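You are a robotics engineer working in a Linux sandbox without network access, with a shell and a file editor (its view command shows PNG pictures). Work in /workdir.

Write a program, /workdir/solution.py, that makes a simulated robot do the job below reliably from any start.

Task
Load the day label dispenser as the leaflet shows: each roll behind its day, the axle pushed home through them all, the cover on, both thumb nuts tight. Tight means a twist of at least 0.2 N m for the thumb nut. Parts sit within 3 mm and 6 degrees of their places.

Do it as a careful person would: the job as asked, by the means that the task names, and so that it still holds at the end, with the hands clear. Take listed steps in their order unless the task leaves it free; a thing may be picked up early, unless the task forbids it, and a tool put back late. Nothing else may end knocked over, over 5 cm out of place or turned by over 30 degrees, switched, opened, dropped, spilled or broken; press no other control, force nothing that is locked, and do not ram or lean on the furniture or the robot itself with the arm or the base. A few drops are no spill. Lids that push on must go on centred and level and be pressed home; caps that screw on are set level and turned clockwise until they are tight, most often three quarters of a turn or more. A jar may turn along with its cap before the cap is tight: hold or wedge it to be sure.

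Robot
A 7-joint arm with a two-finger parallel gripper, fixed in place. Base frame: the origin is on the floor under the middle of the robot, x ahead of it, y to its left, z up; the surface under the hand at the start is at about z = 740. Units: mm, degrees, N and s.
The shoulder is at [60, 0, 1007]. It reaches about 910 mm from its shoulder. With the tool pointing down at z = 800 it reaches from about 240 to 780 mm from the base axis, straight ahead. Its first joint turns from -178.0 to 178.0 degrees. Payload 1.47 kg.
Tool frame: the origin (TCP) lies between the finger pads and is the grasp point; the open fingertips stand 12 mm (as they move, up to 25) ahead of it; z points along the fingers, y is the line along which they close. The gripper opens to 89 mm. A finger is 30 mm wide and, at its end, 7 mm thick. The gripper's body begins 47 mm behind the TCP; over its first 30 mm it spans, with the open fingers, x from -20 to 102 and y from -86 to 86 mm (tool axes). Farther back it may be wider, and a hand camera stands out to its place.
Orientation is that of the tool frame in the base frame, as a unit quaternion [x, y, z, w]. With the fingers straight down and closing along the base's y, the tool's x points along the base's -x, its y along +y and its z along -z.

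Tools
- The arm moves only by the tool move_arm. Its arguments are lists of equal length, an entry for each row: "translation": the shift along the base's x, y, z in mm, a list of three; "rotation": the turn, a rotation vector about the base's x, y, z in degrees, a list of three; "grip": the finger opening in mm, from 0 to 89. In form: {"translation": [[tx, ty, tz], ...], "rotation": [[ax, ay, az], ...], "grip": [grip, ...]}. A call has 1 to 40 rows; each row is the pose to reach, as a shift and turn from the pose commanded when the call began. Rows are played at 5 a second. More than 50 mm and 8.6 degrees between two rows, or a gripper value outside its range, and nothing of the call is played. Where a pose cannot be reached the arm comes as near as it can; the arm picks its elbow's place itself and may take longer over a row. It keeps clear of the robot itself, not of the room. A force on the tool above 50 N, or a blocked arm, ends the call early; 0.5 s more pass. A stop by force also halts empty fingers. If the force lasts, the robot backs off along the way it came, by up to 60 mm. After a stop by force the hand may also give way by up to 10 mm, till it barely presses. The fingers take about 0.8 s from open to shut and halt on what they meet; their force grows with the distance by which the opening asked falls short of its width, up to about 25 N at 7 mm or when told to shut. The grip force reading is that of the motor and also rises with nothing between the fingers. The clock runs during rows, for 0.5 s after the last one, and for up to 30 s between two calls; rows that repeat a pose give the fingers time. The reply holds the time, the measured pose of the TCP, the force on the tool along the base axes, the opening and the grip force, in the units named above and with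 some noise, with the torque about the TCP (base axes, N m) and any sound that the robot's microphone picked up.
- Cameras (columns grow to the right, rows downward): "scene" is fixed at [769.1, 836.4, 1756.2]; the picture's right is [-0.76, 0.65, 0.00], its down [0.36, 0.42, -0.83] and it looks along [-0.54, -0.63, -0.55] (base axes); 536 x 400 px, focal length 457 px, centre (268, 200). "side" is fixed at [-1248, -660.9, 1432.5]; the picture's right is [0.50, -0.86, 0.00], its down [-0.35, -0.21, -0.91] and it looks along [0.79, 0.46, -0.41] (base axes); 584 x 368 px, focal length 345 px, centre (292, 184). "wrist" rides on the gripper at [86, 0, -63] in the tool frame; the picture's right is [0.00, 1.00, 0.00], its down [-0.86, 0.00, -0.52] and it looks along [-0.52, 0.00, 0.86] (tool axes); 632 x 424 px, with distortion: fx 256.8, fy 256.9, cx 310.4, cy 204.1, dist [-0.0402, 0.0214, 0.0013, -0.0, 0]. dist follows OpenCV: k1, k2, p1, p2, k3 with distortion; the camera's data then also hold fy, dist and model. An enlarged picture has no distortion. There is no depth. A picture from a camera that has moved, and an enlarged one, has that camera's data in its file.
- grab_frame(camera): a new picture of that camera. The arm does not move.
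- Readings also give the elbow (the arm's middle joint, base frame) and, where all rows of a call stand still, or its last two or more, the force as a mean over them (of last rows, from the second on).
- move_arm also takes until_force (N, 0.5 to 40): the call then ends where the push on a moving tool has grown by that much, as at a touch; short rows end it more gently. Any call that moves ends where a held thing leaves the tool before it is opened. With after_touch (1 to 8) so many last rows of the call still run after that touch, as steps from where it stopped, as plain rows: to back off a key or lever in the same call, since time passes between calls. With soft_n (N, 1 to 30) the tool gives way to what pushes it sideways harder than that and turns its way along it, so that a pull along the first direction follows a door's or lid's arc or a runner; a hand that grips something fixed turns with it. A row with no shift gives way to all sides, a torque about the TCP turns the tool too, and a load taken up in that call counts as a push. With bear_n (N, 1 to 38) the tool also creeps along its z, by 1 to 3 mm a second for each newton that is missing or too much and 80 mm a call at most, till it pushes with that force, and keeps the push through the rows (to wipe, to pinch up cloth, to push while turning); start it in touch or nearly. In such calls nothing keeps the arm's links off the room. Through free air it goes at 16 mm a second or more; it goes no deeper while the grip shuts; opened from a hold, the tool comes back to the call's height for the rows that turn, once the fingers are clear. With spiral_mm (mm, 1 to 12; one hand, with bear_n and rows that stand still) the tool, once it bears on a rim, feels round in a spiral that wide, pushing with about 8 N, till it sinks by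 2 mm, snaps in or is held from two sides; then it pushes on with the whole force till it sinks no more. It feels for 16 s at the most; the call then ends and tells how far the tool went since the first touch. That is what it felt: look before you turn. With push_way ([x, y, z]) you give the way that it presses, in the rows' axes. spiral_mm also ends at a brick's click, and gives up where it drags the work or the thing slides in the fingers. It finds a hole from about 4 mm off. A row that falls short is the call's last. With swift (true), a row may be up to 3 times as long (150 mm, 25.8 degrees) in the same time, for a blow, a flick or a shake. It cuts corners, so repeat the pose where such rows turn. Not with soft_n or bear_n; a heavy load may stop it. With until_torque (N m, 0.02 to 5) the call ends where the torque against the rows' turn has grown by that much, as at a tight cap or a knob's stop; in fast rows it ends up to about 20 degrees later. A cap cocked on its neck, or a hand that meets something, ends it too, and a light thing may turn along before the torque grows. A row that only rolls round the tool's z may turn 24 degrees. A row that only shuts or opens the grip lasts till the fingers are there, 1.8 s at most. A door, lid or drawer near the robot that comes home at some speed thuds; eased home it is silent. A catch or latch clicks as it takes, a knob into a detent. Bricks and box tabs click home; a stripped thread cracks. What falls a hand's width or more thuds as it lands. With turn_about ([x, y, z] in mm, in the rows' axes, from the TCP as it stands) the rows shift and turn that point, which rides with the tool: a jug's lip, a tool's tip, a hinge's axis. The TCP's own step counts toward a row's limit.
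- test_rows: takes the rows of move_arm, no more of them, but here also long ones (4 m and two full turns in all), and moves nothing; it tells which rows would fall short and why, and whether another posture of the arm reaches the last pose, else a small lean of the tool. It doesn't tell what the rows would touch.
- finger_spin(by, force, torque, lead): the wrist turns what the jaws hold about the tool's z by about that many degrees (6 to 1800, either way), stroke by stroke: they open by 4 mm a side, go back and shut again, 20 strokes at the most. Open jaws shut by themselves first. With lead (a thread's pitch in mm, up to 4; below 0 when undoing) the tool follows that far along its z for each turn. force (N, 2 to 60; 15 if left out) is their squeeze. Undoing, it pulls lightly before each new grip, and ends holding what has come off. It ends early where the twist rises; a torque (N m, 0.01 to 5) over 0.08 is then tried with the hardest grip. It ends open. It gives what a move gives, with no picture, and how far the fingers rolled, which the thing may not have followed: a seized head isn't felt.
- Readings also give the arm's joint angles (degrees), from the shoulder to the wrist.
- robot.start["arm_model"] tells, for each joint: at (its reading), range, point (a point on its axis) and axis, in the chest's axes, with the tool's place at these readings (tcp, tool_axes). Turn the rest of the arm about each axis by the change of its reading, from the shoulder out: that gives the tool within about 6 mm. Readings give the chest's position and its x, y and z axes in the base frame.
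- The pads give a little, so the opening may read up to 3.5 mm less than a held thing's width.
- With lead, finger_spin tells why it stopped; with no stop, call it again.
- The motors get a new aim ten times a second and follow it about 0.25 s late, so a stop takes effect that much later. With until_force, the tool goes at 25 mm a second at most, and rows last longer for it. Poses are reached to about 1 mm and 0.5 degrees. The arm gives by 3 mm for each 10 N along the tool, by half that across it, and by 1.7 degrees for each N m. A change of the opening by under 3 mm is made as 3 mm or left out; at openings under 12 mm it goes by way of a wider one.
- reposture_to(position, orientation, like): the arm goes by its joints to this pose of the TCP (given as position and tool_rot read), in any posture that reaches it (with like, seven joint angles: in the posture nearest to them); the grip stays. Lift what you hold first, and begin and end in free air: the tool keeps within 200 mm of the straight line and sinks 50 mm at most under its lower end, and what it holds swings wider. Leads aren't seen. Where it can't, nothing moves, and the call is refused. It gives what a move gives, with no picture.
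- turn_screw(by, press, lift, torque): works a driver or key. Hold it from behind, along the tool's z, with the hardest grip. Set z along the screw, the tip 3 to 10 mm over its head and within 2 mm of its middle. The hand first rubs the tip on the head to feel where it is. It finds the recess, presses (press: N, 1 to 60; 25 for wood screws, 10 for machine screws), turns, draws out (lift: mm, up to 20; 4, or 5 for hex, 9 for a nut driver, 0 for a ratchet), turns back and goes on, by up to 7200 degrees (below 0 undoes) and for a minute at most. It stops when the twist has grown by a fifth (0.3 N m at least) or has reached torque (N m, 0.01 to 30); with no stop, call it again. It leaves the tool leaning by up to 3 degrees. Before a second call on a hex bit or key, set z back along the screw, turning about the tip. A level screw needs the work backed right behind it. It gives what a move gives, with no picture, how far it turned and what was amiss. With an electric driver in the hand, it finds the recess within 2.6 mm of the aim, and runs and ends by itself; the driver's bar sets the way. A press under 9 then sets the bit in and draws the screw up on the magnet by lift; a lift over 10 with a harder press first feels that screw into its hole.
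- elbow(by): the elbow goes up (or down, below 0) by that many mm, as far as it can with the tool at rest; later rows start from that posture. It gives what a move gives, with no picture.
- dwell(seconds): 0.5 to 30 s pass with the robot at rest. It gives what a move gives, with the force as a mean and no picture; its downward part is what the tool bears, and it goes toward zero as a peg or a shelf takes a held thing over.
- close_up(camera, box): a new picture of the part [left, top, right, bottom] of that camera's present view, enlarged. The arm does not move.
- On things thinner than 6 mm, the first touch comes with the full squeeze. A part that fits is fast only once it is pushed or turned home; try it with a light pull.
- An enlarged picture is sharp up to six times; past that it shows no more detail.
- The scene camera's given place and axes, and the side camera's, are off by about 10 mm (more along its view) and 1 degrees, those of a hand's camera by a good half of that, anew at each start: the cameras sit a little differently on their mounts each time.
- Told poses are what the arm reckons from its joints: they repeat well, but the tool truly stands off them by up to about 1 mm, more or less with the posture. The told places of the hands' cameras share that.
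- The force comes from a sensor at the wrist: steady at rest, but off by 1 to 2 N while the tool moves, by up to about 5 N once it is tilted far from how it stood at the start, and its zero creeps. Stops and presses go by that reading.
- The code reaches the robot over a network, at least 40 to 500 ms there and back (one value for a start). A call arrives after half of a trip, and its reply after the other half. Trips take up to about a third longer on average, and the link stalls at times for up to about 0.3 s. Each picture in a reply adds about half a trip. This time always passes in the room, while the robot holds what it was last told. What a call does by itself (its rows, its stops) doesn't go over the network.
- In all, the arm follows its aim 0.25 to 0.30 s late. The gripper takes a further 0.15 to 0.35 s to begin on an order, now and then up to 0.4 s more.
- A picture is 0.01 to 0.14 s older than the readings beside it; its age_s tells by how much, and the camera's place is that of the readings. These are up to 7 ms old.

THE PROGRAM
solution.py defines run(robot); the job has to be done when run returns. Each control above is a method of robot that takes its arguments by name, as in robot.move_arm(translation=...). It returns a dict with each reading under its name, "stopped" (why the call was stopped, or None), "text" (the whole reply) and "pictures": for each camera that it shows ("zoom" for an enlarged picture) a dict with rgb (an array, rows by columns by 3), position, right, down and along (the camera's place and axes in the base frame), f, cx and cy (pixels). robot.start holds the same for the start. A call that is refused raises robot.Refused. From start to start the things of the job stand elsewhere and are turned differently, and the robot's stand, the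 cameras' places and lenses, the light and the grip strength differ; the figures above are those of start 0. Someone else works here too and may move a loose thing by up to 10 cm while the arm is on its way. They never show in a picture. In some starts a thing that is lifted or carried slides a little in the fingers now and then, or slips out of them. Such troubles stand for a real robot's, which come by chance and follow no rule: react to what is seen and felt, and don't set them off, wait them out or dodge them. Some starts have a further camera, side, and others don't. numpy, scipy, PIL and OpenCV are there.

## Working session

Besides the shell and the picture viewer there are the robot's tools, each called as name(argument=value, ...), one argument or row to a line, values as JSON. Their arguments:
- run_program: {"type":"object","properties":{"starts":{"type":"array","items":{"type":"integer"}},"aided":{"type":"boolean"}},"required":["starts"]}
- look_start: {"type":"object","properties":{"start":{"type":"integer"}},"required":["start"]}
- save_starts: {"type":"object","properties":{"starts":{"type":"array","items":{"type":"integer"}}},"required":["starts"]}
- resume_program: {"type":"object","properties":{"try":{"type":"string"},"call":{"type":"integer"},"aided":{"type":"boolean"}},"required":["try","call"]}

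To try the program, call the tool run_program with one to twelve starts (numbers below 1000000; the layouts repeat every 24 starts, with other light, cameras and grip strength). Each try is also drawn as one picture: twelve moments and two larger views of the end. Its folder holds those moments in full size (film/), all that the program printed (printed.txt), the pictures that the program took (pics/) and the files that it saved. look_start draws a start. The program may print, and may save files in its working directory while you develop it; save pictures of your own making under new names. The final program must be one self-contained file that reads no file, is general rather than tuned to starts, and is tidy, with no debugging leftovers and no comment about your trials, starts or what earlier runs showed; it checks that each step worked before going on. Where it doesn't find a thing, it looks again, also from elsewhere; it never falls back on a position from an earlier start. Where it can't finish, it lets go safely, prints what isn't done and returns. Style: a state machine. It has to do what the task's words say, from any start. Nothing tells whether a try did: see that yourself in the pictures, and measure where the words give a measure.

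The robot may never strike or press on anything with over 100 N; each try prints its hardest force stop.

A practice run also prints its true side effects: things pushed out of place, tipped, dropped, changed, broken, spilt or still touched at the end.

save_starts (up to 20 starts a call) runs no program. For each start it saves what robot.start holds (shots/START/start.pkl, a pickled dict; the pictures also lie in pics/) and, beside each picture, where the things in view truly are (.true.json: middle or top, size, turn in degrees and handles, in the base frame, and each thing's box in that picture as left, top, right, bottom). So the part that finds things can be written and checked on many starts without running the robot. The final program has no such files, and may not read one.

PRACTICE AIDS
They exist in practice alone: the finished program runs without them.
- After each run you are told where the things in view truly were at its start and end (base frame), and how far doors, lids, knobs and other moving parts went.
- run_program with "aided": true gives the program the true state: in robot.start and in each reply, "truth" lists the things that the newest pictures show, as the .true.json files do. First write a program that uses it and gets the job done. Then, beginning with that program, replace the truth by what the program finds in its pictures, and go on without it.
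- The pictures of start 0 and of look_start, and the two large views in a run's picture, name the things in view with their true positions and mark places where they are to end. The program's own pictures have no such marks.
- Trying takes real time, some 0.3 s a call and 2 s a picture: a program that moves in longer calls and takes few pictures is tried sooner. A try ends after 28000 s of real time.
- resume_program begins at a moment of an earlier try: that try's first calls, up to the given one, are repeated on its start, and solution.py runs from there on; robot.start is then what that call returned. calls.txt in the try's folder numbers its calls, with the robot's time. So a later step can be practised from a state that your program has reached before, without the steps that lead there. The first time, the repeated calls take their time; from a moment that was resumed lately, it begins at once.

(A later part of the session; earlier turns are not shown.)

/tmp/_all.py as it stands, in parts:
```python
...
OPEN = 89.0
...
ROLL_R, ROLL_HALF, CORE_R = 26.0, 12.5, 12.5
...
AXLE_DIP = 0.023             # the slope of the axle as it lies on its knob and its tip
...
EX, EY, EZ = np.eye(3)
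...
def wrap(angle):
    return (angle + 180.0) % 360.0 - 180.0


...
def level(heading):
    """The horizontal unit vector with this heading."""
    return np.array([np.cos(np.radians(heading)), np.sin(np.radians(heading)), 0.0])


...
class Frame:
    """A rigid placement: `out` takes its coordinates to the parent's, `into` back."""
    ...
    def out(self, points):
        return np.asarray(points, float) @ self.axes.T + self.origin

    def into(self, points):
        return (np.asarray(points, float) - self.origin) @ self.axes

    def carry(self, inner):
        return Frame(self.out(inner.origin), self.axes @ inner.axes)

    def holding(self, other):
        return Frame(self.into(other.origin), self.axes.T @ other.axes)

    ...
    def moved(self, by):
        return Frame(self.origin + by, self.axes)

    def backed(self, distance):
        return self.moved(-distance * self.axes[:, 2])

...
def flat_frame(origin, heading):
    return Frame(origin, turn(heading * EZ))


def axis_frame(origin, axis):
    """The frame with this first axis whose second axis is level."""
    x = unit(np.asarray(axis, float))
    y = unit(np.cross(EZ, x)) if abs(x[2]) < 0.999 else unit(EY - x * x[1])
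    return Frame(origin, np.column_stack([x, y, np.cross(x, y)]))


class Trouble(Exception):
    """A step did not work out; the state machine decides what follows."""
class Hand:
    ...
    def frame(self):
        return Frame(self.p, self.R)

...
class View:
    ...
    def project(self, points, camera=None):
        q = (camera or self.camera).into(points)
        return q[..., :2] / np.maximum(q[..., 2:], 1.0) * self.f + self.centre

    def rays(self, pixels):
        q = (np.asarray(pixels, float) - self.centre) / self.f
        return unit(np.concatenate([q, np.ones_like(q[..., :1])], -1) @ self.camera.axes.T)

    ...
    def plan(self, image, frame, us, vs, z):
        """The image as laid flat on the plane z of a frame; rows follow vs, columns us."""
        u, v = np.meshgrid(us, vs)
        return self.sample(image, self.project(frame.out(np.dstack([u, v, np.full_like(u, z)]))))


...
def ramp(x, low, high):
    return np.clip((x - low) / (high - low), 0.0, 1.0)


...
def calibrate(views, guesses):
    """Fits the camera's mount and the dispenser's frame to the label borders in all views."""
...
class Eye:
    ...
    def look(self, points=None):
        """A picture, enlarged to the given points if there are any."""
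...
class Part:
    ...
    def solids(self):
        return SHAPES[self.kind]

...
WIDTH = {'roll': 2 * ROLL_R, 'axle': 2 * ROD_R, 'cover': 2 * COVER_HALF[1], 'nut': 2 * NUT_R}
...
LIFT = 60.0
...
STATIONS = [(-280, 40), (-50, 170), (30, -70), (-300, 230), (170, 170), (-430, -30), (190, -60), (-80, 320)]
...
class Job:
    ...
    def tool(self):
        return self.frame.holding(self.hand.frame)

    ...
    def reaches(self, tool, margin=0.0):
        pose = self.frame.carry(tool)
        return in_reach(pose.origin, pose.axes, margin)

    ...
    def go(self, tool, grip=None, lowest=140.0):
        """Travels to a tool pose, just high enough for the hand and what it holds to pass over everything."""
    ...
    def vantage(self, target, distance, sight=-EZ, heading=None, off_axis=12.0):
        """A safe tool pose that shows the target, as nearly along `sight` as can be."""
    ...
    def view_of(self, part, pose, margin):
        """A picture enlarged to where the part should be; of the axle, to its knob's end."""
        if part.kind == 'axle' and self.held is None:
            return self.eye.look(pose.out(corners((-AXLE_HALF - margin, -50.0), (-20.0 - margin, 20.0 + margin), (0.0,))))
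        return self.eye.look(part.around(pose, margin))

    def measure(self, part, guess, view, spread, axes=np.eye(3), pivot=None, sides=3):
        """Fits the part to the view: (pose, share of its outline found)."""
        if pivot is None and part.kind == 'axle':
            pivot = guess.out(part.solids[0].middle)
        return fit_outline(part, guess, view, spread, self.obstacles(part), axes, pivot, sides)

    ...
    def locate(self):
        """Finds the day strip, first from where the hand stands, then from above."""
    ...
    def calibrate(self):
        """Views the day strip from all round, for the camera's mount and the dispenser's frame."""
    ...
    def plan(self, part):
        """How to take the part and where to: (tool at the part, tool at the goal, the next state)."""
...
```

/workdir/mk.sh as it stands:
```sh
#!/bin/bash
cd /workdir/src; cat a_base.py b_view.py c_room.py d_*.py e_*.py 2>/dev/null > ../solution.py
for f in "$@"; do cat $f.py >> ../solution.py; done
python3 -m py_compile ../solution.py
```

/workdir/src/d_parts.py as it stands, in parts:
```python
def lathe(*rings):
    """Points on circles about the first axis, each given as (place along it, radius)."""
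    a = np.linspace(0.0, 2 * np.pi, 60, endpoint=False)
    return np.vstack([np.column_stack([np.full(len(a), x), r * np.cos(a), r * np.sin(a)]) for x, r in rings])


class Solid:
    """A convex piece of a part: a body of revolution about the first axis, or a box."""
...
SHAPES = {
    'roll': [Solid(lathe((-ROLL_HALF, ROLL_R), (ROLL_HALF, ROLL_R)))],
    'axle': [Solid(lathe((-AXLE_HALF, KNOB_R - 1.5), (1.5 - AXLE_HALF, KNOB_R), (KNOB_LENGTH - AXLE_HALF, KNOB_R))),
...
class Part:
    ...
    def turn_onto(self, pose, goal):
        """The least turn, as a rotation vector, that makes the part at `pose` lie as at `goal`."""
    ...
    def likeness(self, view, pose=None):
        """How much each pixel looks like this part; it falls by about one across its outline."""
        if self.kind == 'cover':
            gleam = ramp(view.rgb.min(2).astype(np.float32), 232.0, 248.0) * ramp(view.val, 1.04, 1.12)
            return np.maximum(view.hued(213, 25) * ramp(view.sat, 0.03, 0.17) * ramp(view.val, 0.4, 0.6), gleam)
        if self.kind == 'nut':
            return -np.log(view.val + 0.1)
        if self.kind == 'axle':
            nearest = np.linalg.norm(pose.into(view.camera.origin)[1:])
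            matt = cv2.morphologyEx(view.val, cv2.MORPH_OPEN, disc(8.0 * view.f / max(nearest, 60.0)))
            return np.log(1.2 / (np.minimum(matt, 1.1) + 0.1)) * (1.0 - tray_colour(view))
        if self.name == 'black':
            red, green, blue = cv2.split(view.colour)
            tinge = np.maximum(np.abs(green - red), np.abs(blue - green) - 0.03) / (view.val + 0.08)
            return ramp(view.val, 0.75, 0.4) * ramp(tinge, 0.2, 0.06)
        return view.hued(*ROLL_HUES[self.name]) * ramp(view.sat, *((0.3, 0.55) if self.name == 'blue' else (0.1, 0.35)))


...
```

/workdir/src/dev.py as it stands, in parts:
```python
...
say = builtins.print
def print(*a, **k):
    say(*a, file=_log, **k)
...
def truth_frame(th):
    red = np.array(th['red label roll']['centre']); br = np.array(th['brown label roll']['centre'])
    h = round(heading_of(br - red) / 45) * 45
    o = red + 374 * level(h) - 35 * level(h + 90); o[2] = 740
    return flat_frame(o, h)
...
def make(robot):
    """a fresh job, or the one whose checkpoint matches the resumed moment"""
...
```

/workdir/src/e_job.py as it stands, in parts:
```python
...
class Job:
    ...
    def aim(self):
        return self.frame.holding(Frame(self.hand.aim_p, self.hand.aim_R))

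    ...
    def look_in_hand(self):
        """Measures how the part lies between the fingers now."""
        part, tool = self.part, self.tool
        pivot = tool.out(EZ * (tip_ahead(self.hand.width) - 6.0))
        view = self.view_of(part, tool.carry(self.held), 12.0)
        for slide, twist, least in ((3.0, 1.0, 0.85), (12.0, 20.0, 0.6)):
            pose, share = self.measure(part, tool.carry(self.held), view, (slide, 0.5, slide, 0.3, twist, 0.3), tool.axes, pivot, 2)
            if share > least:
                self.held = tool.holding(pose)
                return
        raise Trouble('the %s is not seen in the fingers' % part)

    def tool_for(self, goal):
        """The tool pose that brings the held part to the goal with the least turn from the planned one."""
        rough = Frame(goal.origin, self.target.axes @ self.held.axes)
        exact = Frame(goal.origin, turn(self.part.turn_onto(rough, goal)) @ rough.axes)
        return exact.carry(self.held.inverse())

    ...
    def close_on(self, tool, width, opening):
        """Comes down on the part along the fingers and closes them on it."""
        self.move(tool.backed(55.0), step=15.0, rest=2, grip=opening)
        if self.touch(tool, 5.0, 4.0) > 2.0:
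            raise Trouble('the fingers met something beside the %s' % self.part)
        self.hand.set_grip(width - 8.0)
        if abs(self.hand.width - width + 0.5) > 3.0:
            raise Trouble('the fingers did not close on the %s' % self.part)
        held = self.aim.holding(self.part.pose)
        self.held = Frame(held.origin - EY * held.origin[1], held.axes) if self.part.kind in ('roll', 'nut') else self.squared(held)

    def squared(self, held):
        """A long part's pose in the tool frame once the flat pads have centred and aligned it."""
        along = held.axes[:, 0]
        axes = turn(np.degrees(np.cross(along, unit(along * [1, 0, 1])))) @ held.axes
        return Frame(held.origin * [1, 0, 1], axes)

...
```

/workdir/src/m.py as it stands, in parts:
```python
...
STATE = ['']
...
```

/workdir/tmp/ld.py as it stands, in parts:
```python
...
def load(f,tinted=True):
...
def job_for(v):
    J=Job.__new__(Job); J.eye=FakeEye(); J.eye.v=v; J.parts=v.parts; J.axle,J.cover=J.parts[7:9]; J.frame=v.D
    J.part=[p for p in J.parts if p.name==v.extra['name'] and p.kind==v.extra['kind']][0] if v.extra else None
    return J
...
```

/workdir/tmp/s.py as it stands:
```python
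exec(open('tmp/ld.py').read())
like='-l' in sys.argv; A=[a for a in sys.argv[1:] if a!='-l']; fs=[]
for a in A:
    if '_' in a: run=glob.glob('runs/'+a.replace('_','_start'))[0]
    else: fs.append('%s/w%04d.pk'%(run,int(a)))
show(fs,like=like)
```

View /workdir/tmp/a.png

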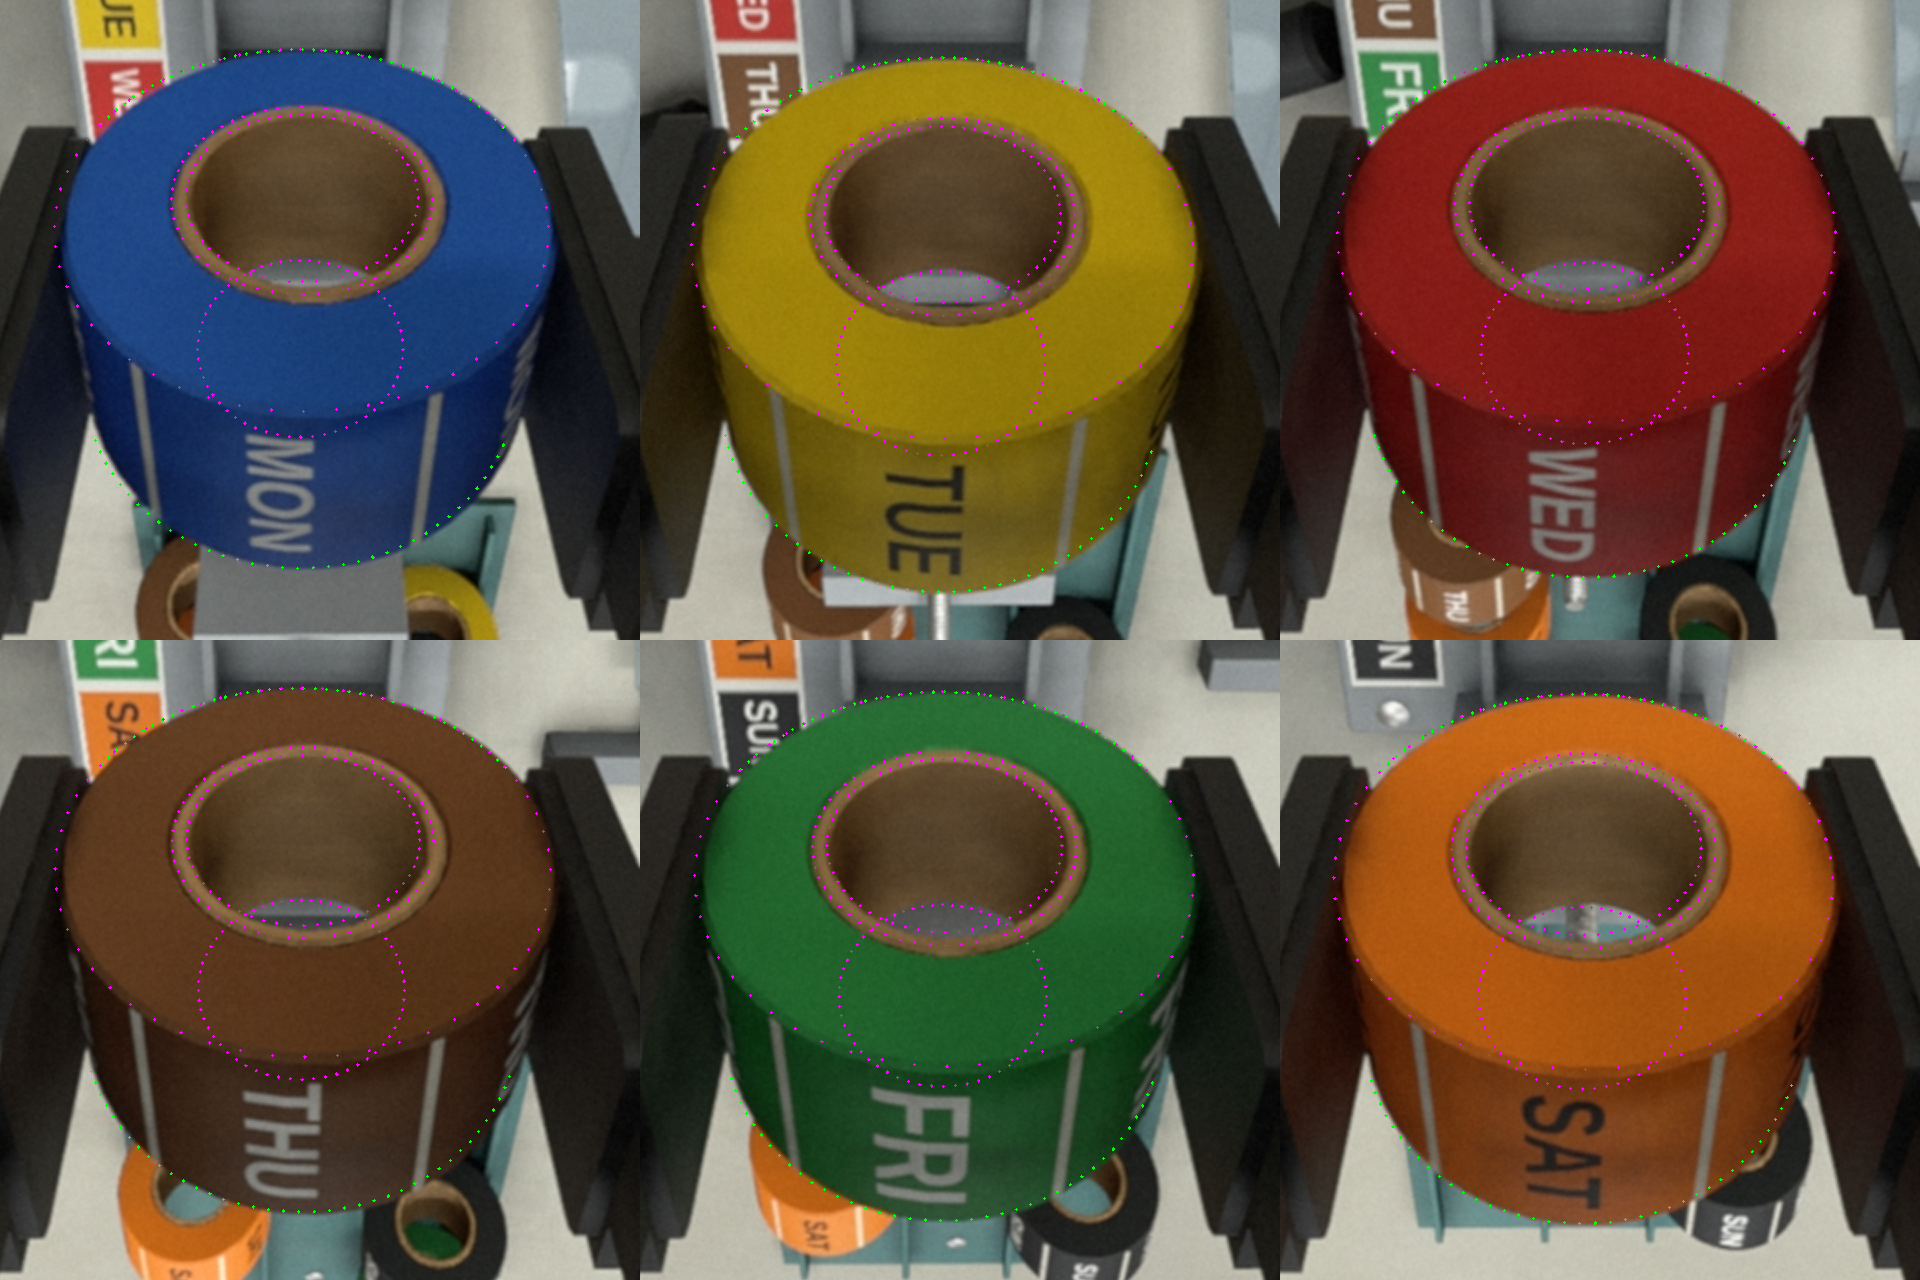

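```bash
cd /workdir && python3 - <<'E'
import re
s=open('src/d_parts.py').read()
s=s.replace("'roll': [Solid(lathe((-ROLL_HALF, ROLL_R), (ROLL_HALF, ROLL_R)))],","'roll': [Solid(lathe(*[(s * (ROLL_HALF - k), ROLL_R - 0.7 + k) for s in (-1, 1) for k in (0.0, 0.7)]))],")
open('src/d_parts.py','w').write(s)
E
cat > tmp/t1.py <<'E'
exec(open('tmp/ld.py').read())
for n in (53,68,84,99,114,129,145):
    v=load('runs/022_start1/w%04d.pk'%n); J=job_for(v); e=v.extra
    a=list(e['a'])
    for sp in ((3,1.5,3,.3,1,.3),(12,1.5,12,.3,20,.3)):
        a[0]=sp
        pose,q=J.measure(J.part,e['guess'],v,*a)
        print(n,J.part,'q %.2f'%q, v.tool.holding(pose).origin-v.tool.holding(e['guess']).origin, J.part.turn_onto(e['guess'],pose))
v=load('runs/022_start1/w0151.pk')
print(v.val[280:360:4,320], v.sat[280:360:4,320])
print(v.val[150:200:3,320])
E
python3 tmp/t1.py
```

```text
53 blue roll q 0.97 [0.07 0.78 0.73] [-0.   -0.07  0.  ]
53 blue roll q 0.94 [-0.63  0.79  0.91] [-0.01 -3.49  0.  ]
68 yellow roll q 0.96 [-0.2  0.9 -1.2] [-0.   -0.04  0.  ]
68 yellow roll q 0.95 [-0.34  0.89 -1.26] [-0.  -1.3  0. ]
84 red roll q 0.95 [0.71 0.5  0.15] [ 0.   -0.09  0.  ]
84 red roll q 0.95 [0.32 0.48 0.11] [ 0.01 -2.88 -0.01]
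99 brown roll q 0.79 [0.7  0.66 0.52] [ 0.   -0.04  0.  ]
99 brown roll q 0.74 [0.45 0.6  0.54] [ 0.01 -1.39 -0.  ]
114 green roll q 0.86 [0.12 0.7  0.32] [ 0.   -0.04  0.  ]
114 green roll q 0.87 [-0.39  0.65  0.33] [ 0.01 -2.45 -0.  ]
129 orange roll q 0.88 [ 0.01  0.77 -0.58] [ 0.   -0.04  0.  ]
129 orange roll q 0.84 [-0.27  0.71 -0.52] [ 0.01 -1.38  0.  ]
145 black roll q 0.96 [0.69 0.6  0.06] [-0.   -0.05  0.  ]
145 black roll q 0.92 [ 0.58  0.6  -0.02] [-0.   -1.45  0.  ]
[0.22 0.22 0.22 0.2  0.2  0.17 0.16 0.17 0.16 0.13 0.1  0.11 0.2  0.21 0.25 0.29 0.31 0.34 0.36 0.37] [0.08 0.08 0.07 0.08 0.08 0.05 0.1  0.09 0.08 0.08 0.08 0.06 0.12 0.12 0.13 0.09 0.09 0.07 0.09 0.07]
[1.1  1.09 1.1  1.1  1.1  1.09 1.   0.31 0.1  0.09 0.09 0.09 0.11 0.12 0.11 0.12 0.2 ]
```

```bash
cd /workdir && python3 - <<'E'
s=open('src/d_parts.py').read()
s=s.replace("return ramp(view.val, 0.75, 0.4) * ramp(tinge, 0.2, 0.06)","return (ramp(view.val, 0.75, 0.4) + ramp(view.val, 0.35, 0.1)) / 2.0 * ramp(tinge, 0.2, 0.06)")
open('src/d_parts.py','w').write(s)
s=open('src/e_job.py').read()
old=s[s.index("        for slide, twist, least in ((3.0, 1.0, 0.85)"):s.index("    def tool_for(")]
new='''        (pose, share), (slid, slid_share) = (self.measure(part, tool.carry(self.held), view, spread, tool.axes, pivot, 2)
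                                             for spread in ((3, 1.5, 3, 0.3, 1, 0.3), (12, 1.5, 12, 0.3, 20, 0.3)))
        if max(share, slid_share) < 0.6:
            raise Trouble('the %s is not seen in the fingers' % part)
        self.held = self.squared(tool.holding(slid if slid_share > share + 0.12 else pose))

'''
s=s.replace(old,new)
s=s.replace('''        held = self.aim.holding(self.part.pose)
        self.held = Frame(held.origin - EY * held.origin[1], held.axes) if self.part.kind in ('roll', 'nut') else self.squared(held)
''','''        self.held = self.squared(self.aim.holding(self.part.pose))
''')
s=s.replace('''        """A long part's pose in the tool frame once the flat pads have centred and aligned it."""''','''        """The part's pose in the tool frame once the flat pads have centred and aligned it."""''')
open('src/e_job.py','w').write(s)
E
python3 tmp/s.py 022_1 151 31 139 -l; grep CHECKPOINT runs/022_start1/log.txt; ./mk.sh dev m
```

```text
CHECKPOINT survey 21 49.9
CHECKPOINT take 45 72.2
CHECKPOINT take 60 113.6
CHECKPOINT take 75 148.5
CHECKPOINT take 91 185.9
CHECKPOINT take 106 219.9
CHECKPOINT take 121 255.5
CHECKPOINT take 137 290.4
```

View /workdir/tmp/a.png

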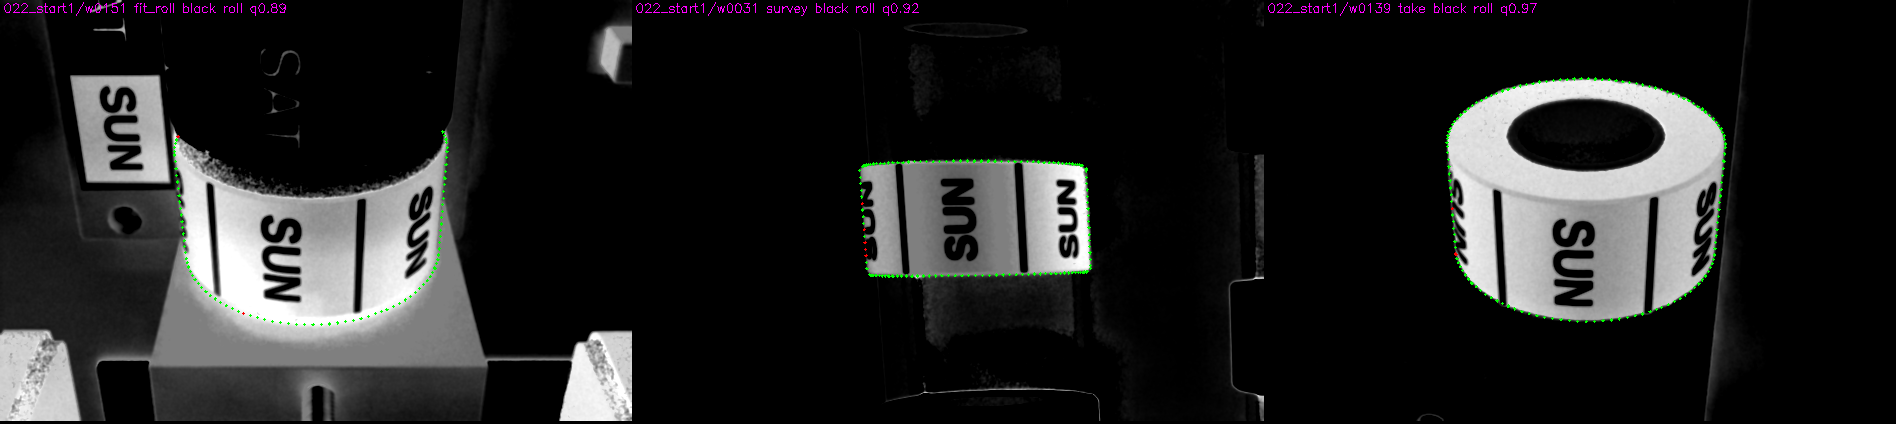

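resume_program(
  try="022_start1",
  call=137,
  aided=true,
)

```text
start 1: the program ran to its end; ended at 338 s after 21 calls; force stops 0; side effects: none; picture: runs/023_start1/film.png
truly, at the start (base frame, mm): blue label roll middle [570.0, -343.0, 770.0], turned 0.0 degrees; yellow label roll middle [656.0, -259.0, 770.0], turned 0.0 degrees; red label roll middle [570.0, -399.0, 770.0], turned 0.0 degrees; brown label roll middle [570.0, -231.0, 770.0], turned 0.0 degrees; green label roll middle [656.0, -371.0, 770.0], turned 0.0 degrees; orange label roll middle [570.0, -287.0, 770.0], turned 0.0 degrees; black label roll middle [656.0, -315.0, 770.0], turned 0.0 degrees; axle rod middle [421.0, -94.0, 748.0], turned 22.0 degrees; clear cover middle [691.0, 57.0, 755.0], turned -79.0 degrees; thumb nut middle [473.0, -265.0, 748.0], turned -72.0 degrees; thumb nut middle [380.0, -232.0, 748.0], turned -95.0 degrees
truly, at the end (base frame, mm): blue label roll middle [603.0, 68.0, 786.0], turned 0.0 degrees; yellow label roll middle [603.0, 37.0, 786.0], turned 0.0 degrees; red label roll middle [603.0, 6.0, 786.0], turned 0.0 degrees; brown label roll middle [603.0, -24.0, 786.0], turned 0.0 degrees; green label roll middle [603.0, -55.0, 786.0], turned 0.0 degrees; orange label roll middle [603.0, -86.0, 786.0], turned 0.0 degrees; black label roll middle [603.0, -118.0, 786.0], turned 0.0 degrees; axle rod middle [421.0, -94.0, 748.0], turned 22.0 degrees; clear cover middle [691.0, 57.0, 755.0], turned -79.0 degrees; thumb nut middle [473.0, -265.0, 748.0], turned -72.0 degrees; thumb nut middle [380.0, -232.0, 748.0], turned -95.0 degrees; day label leaflet middle [895.0, -69.0, 873.0], turned -94.0 degrees; bearing ring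 middle [550.0, 340.0, 745.0], turned -90.0 degrees
resume from /workdir/runs/022_start1/c0137.ck 0.20000000000004547
TROUBLE n=156 take axle the axle is no longer where it was
end take calls 157 t 336.9 ['axle', 'cover', 'MON nut', 'SUN nut']
```

```bash
cd /workdir && tail -32 runs/023_start1/log.txt | cut -c1-200 | head -22; ls runs/023_start1/w*; python3 tmp/s.py 023_1 156 022_1 43 39
```

```text
CHECKPOINT take 153 325.6
STATE take axle t=326
   [154 t=335.1] 40  p=[-55.4 129.1 139.8] F=[-0.2 -0.3  0.1] M=[ 0.05 -0.05  0.  ] w=39.7 gf=0.0   
   [155 t=336.9] 6  p=[-52.6 139.9 103.4] F=[-0.3 -0.6 -0.4] M=[ 0.07 -0.06  0.  ] w=39.7 gf=0.0   
  MEASURE w0156 axle q 0.55 [-70.4 182.7   8.5] moved [ 1.2 -1.   0.3] [ 0. -0. -0.] h 112.9 z -1.3 err [-0.6 -2.   0.3] true yaw -68.1 tilt 1
TROUBLE take axle the axle is no longer where it was
   TRUE blue label roll [91.7  2.3 46.2] yaw -90.1 tilt 90 [756.0, 815.0]  
   TRUE yellow label roll [60.7  2.4 46.2] yaw -90.1 tilt 90 [756.0, 815.0]  
   TRUE red label roll [29.7  2.5 46.2] yaw -90.1 tilt 90 [756.0, 815.0]  
   TRUE brown label roll [-0.3  2.5 46.2] yaw -90.1 tilt 90 [756.0, 816.0]  
   TRUE green label roll [-31.3   2.6  46.2] yaw -90.1 tilt 90 [755.0, 816.0]  
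   TRUE orange label roll [-62.3   2.7  46.2] yaw -90.1 tilt 90 [756.0, 815.0]  
   TRUE black label roll [-94.3   2.8  46.2] yaw -90.1 tilt 90 [756.0, 816.0]  
   TRUE axle rod [-69.8 184.7   8.2] yaw -68.1 tilt 1 [734.0, 762.0] pitch 1.3 
   TRUE clear cover [ 80.5 -85.7  15.2] yaw -169.1 tilt 0 [752.0, 758.0]  
   TRUE thumb nut [-241.   133.1    8.2] yaw -162.1 tilt 0 [740.0, 756.0]  
   TRUE thumb nut [-207.7  226.     8.2] yaw 174.9 tilt 0 [740.0, 756.0]  
   TRUE day label leaflet [ -45.9 -289.4  133.2] yaw 175.9 tilt 0 [740.0, 1005.0]  
   TRUE bearing ring [363.9  54.7   5.2] yaw 179.9 tilt 0 [740.0, 750.0]  
   TRUE blue label roll [91.7  2.3 46.2] yaw -90.1 tilt 90 [756.0, 815.0]  
   TRUE yellow label roll [60.7  2.4 46.2] yaw -90.1 tilt 90 [756.0, 815.0]  
   TRUE red label roll [29.7  2.5 46.2] yaw -90.1 tilt 90 [756.0, 815.0]  
runs/023_start1/w0140.pk
runs/023_start1/w0146.pk
runs/023_start1/w0152.pk
runs/023_start1/w0156.pk
```

View /workdir/tmp/a.png

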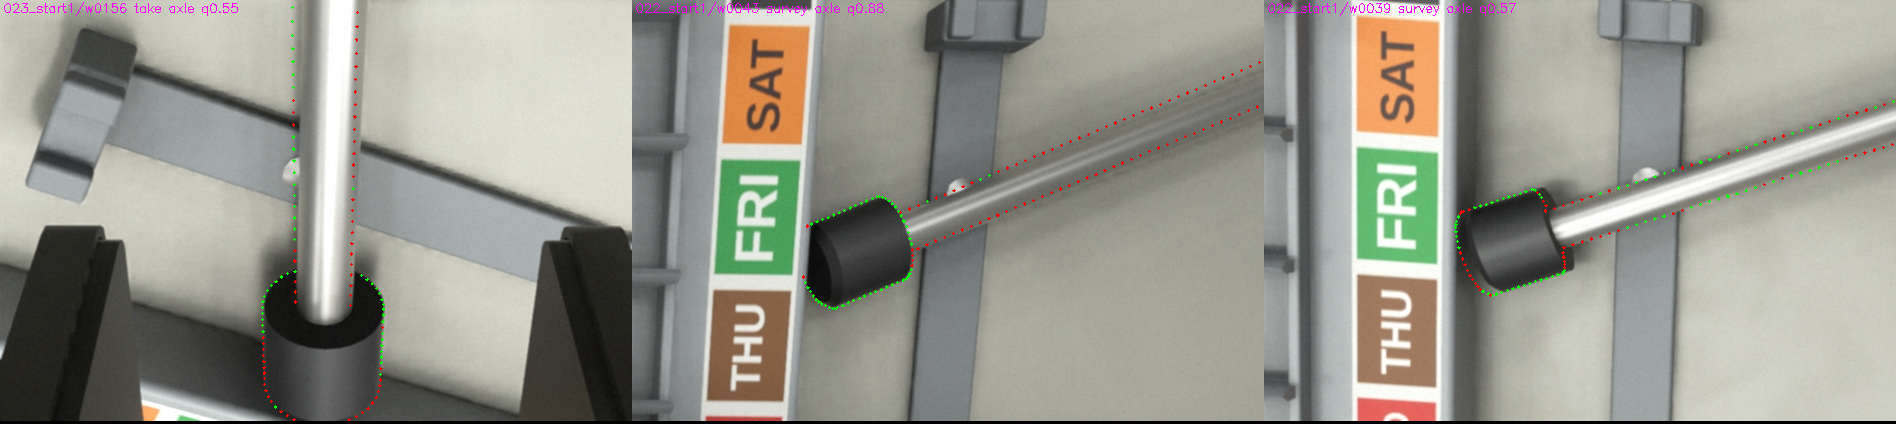

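```bash
cd /workdir && cat > src/x7.py <<'E'
def true_pose(J, part):
    key = {'roll': part.name + ' label', 'axle': 'axle', 'cover': 'cover', 'nut': 'thumb nut%d' % (part.name == 'SUN')}[part.kind]
    t = [v for k, v in J.robot.truth.items() if key in k]
    if not t: return None
    t = t[0]; c = J.frame.into(t['centre']); h = t['yaw'] - J.frame.heading
    if part.kind == 'roll': return axis_frame(c, level(h + 90))
    if part.kind == 'axle': return axis_frame(c, level(h + 180) - (AXLE_DIP if c[2] < 12 else 0) * EZ)
    if part.kind == 'cover': return flat_frame(c, h)
    return axis_frame(c, EZ)
def run(robot):
    J, state = make(robot); robot = J.robot; robot.verbose = False
    STATE[0] = TAG[0] = 'locate'; J.locate(); TAG[0] = 'calibrate'; J.calibrate()
    T = truth_frame(robot.truth); say('frame', T.into(J.frame.origin), round(wrap(J.frame.heading - T.heading), 2))
    robot.grab_frame(camera='scene')
    for p in J.parts: p.pose = true_pose(J, p)
    for u, v in STATIONS[:4]:
        J.go(J.vantage(np.array([u, v, 0.0]), 400.0, off_axis=10.0), OPEN, lowest=200.0)
        J.eye.tint = None; TAG[0] = 'overview'; view = J.eye.look(); J.eye.tint = view.white
        for p in J.parts:
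            if p.pose is None: p.pose = true_pose(J, p)
        for p in J.parts[7:]:
            if p.pose is None: continue
            c = p.pose.out(p.solids[0].middle); px = view.project(c)
            if 15 < px[0] < 617 and 15 < px[1] < 409 and view.free[int(px[1]), int(px[0])] and view.rays(px)[2] < -0.6:
                TAG[0] = 'zoom ' + str(p); J.view_of(p, p.pose, 15.0)
    for p in J.parts[7:]:
        if p.pose is None: say('unknown', p); continue
        try:
            t0 = time.process_time(); tool, _, then = J.plan(p)
            if then == 'set_aside': say(p, then)
            hover = tool.backed(75.0)
            J.go(hover if J.reaches(hover) else tool.moved(LIFT * EZ), min(WIDTH[p.kind] + 30.0, OPEN))
            TAG[0] = 'hover ' + str(p); J.view_of(p, p.pose, 12.0)
        except Trouble as e: say('TROUBLE', p, e)
E
./mk.sh dev x7
```

```text
(no output)
```

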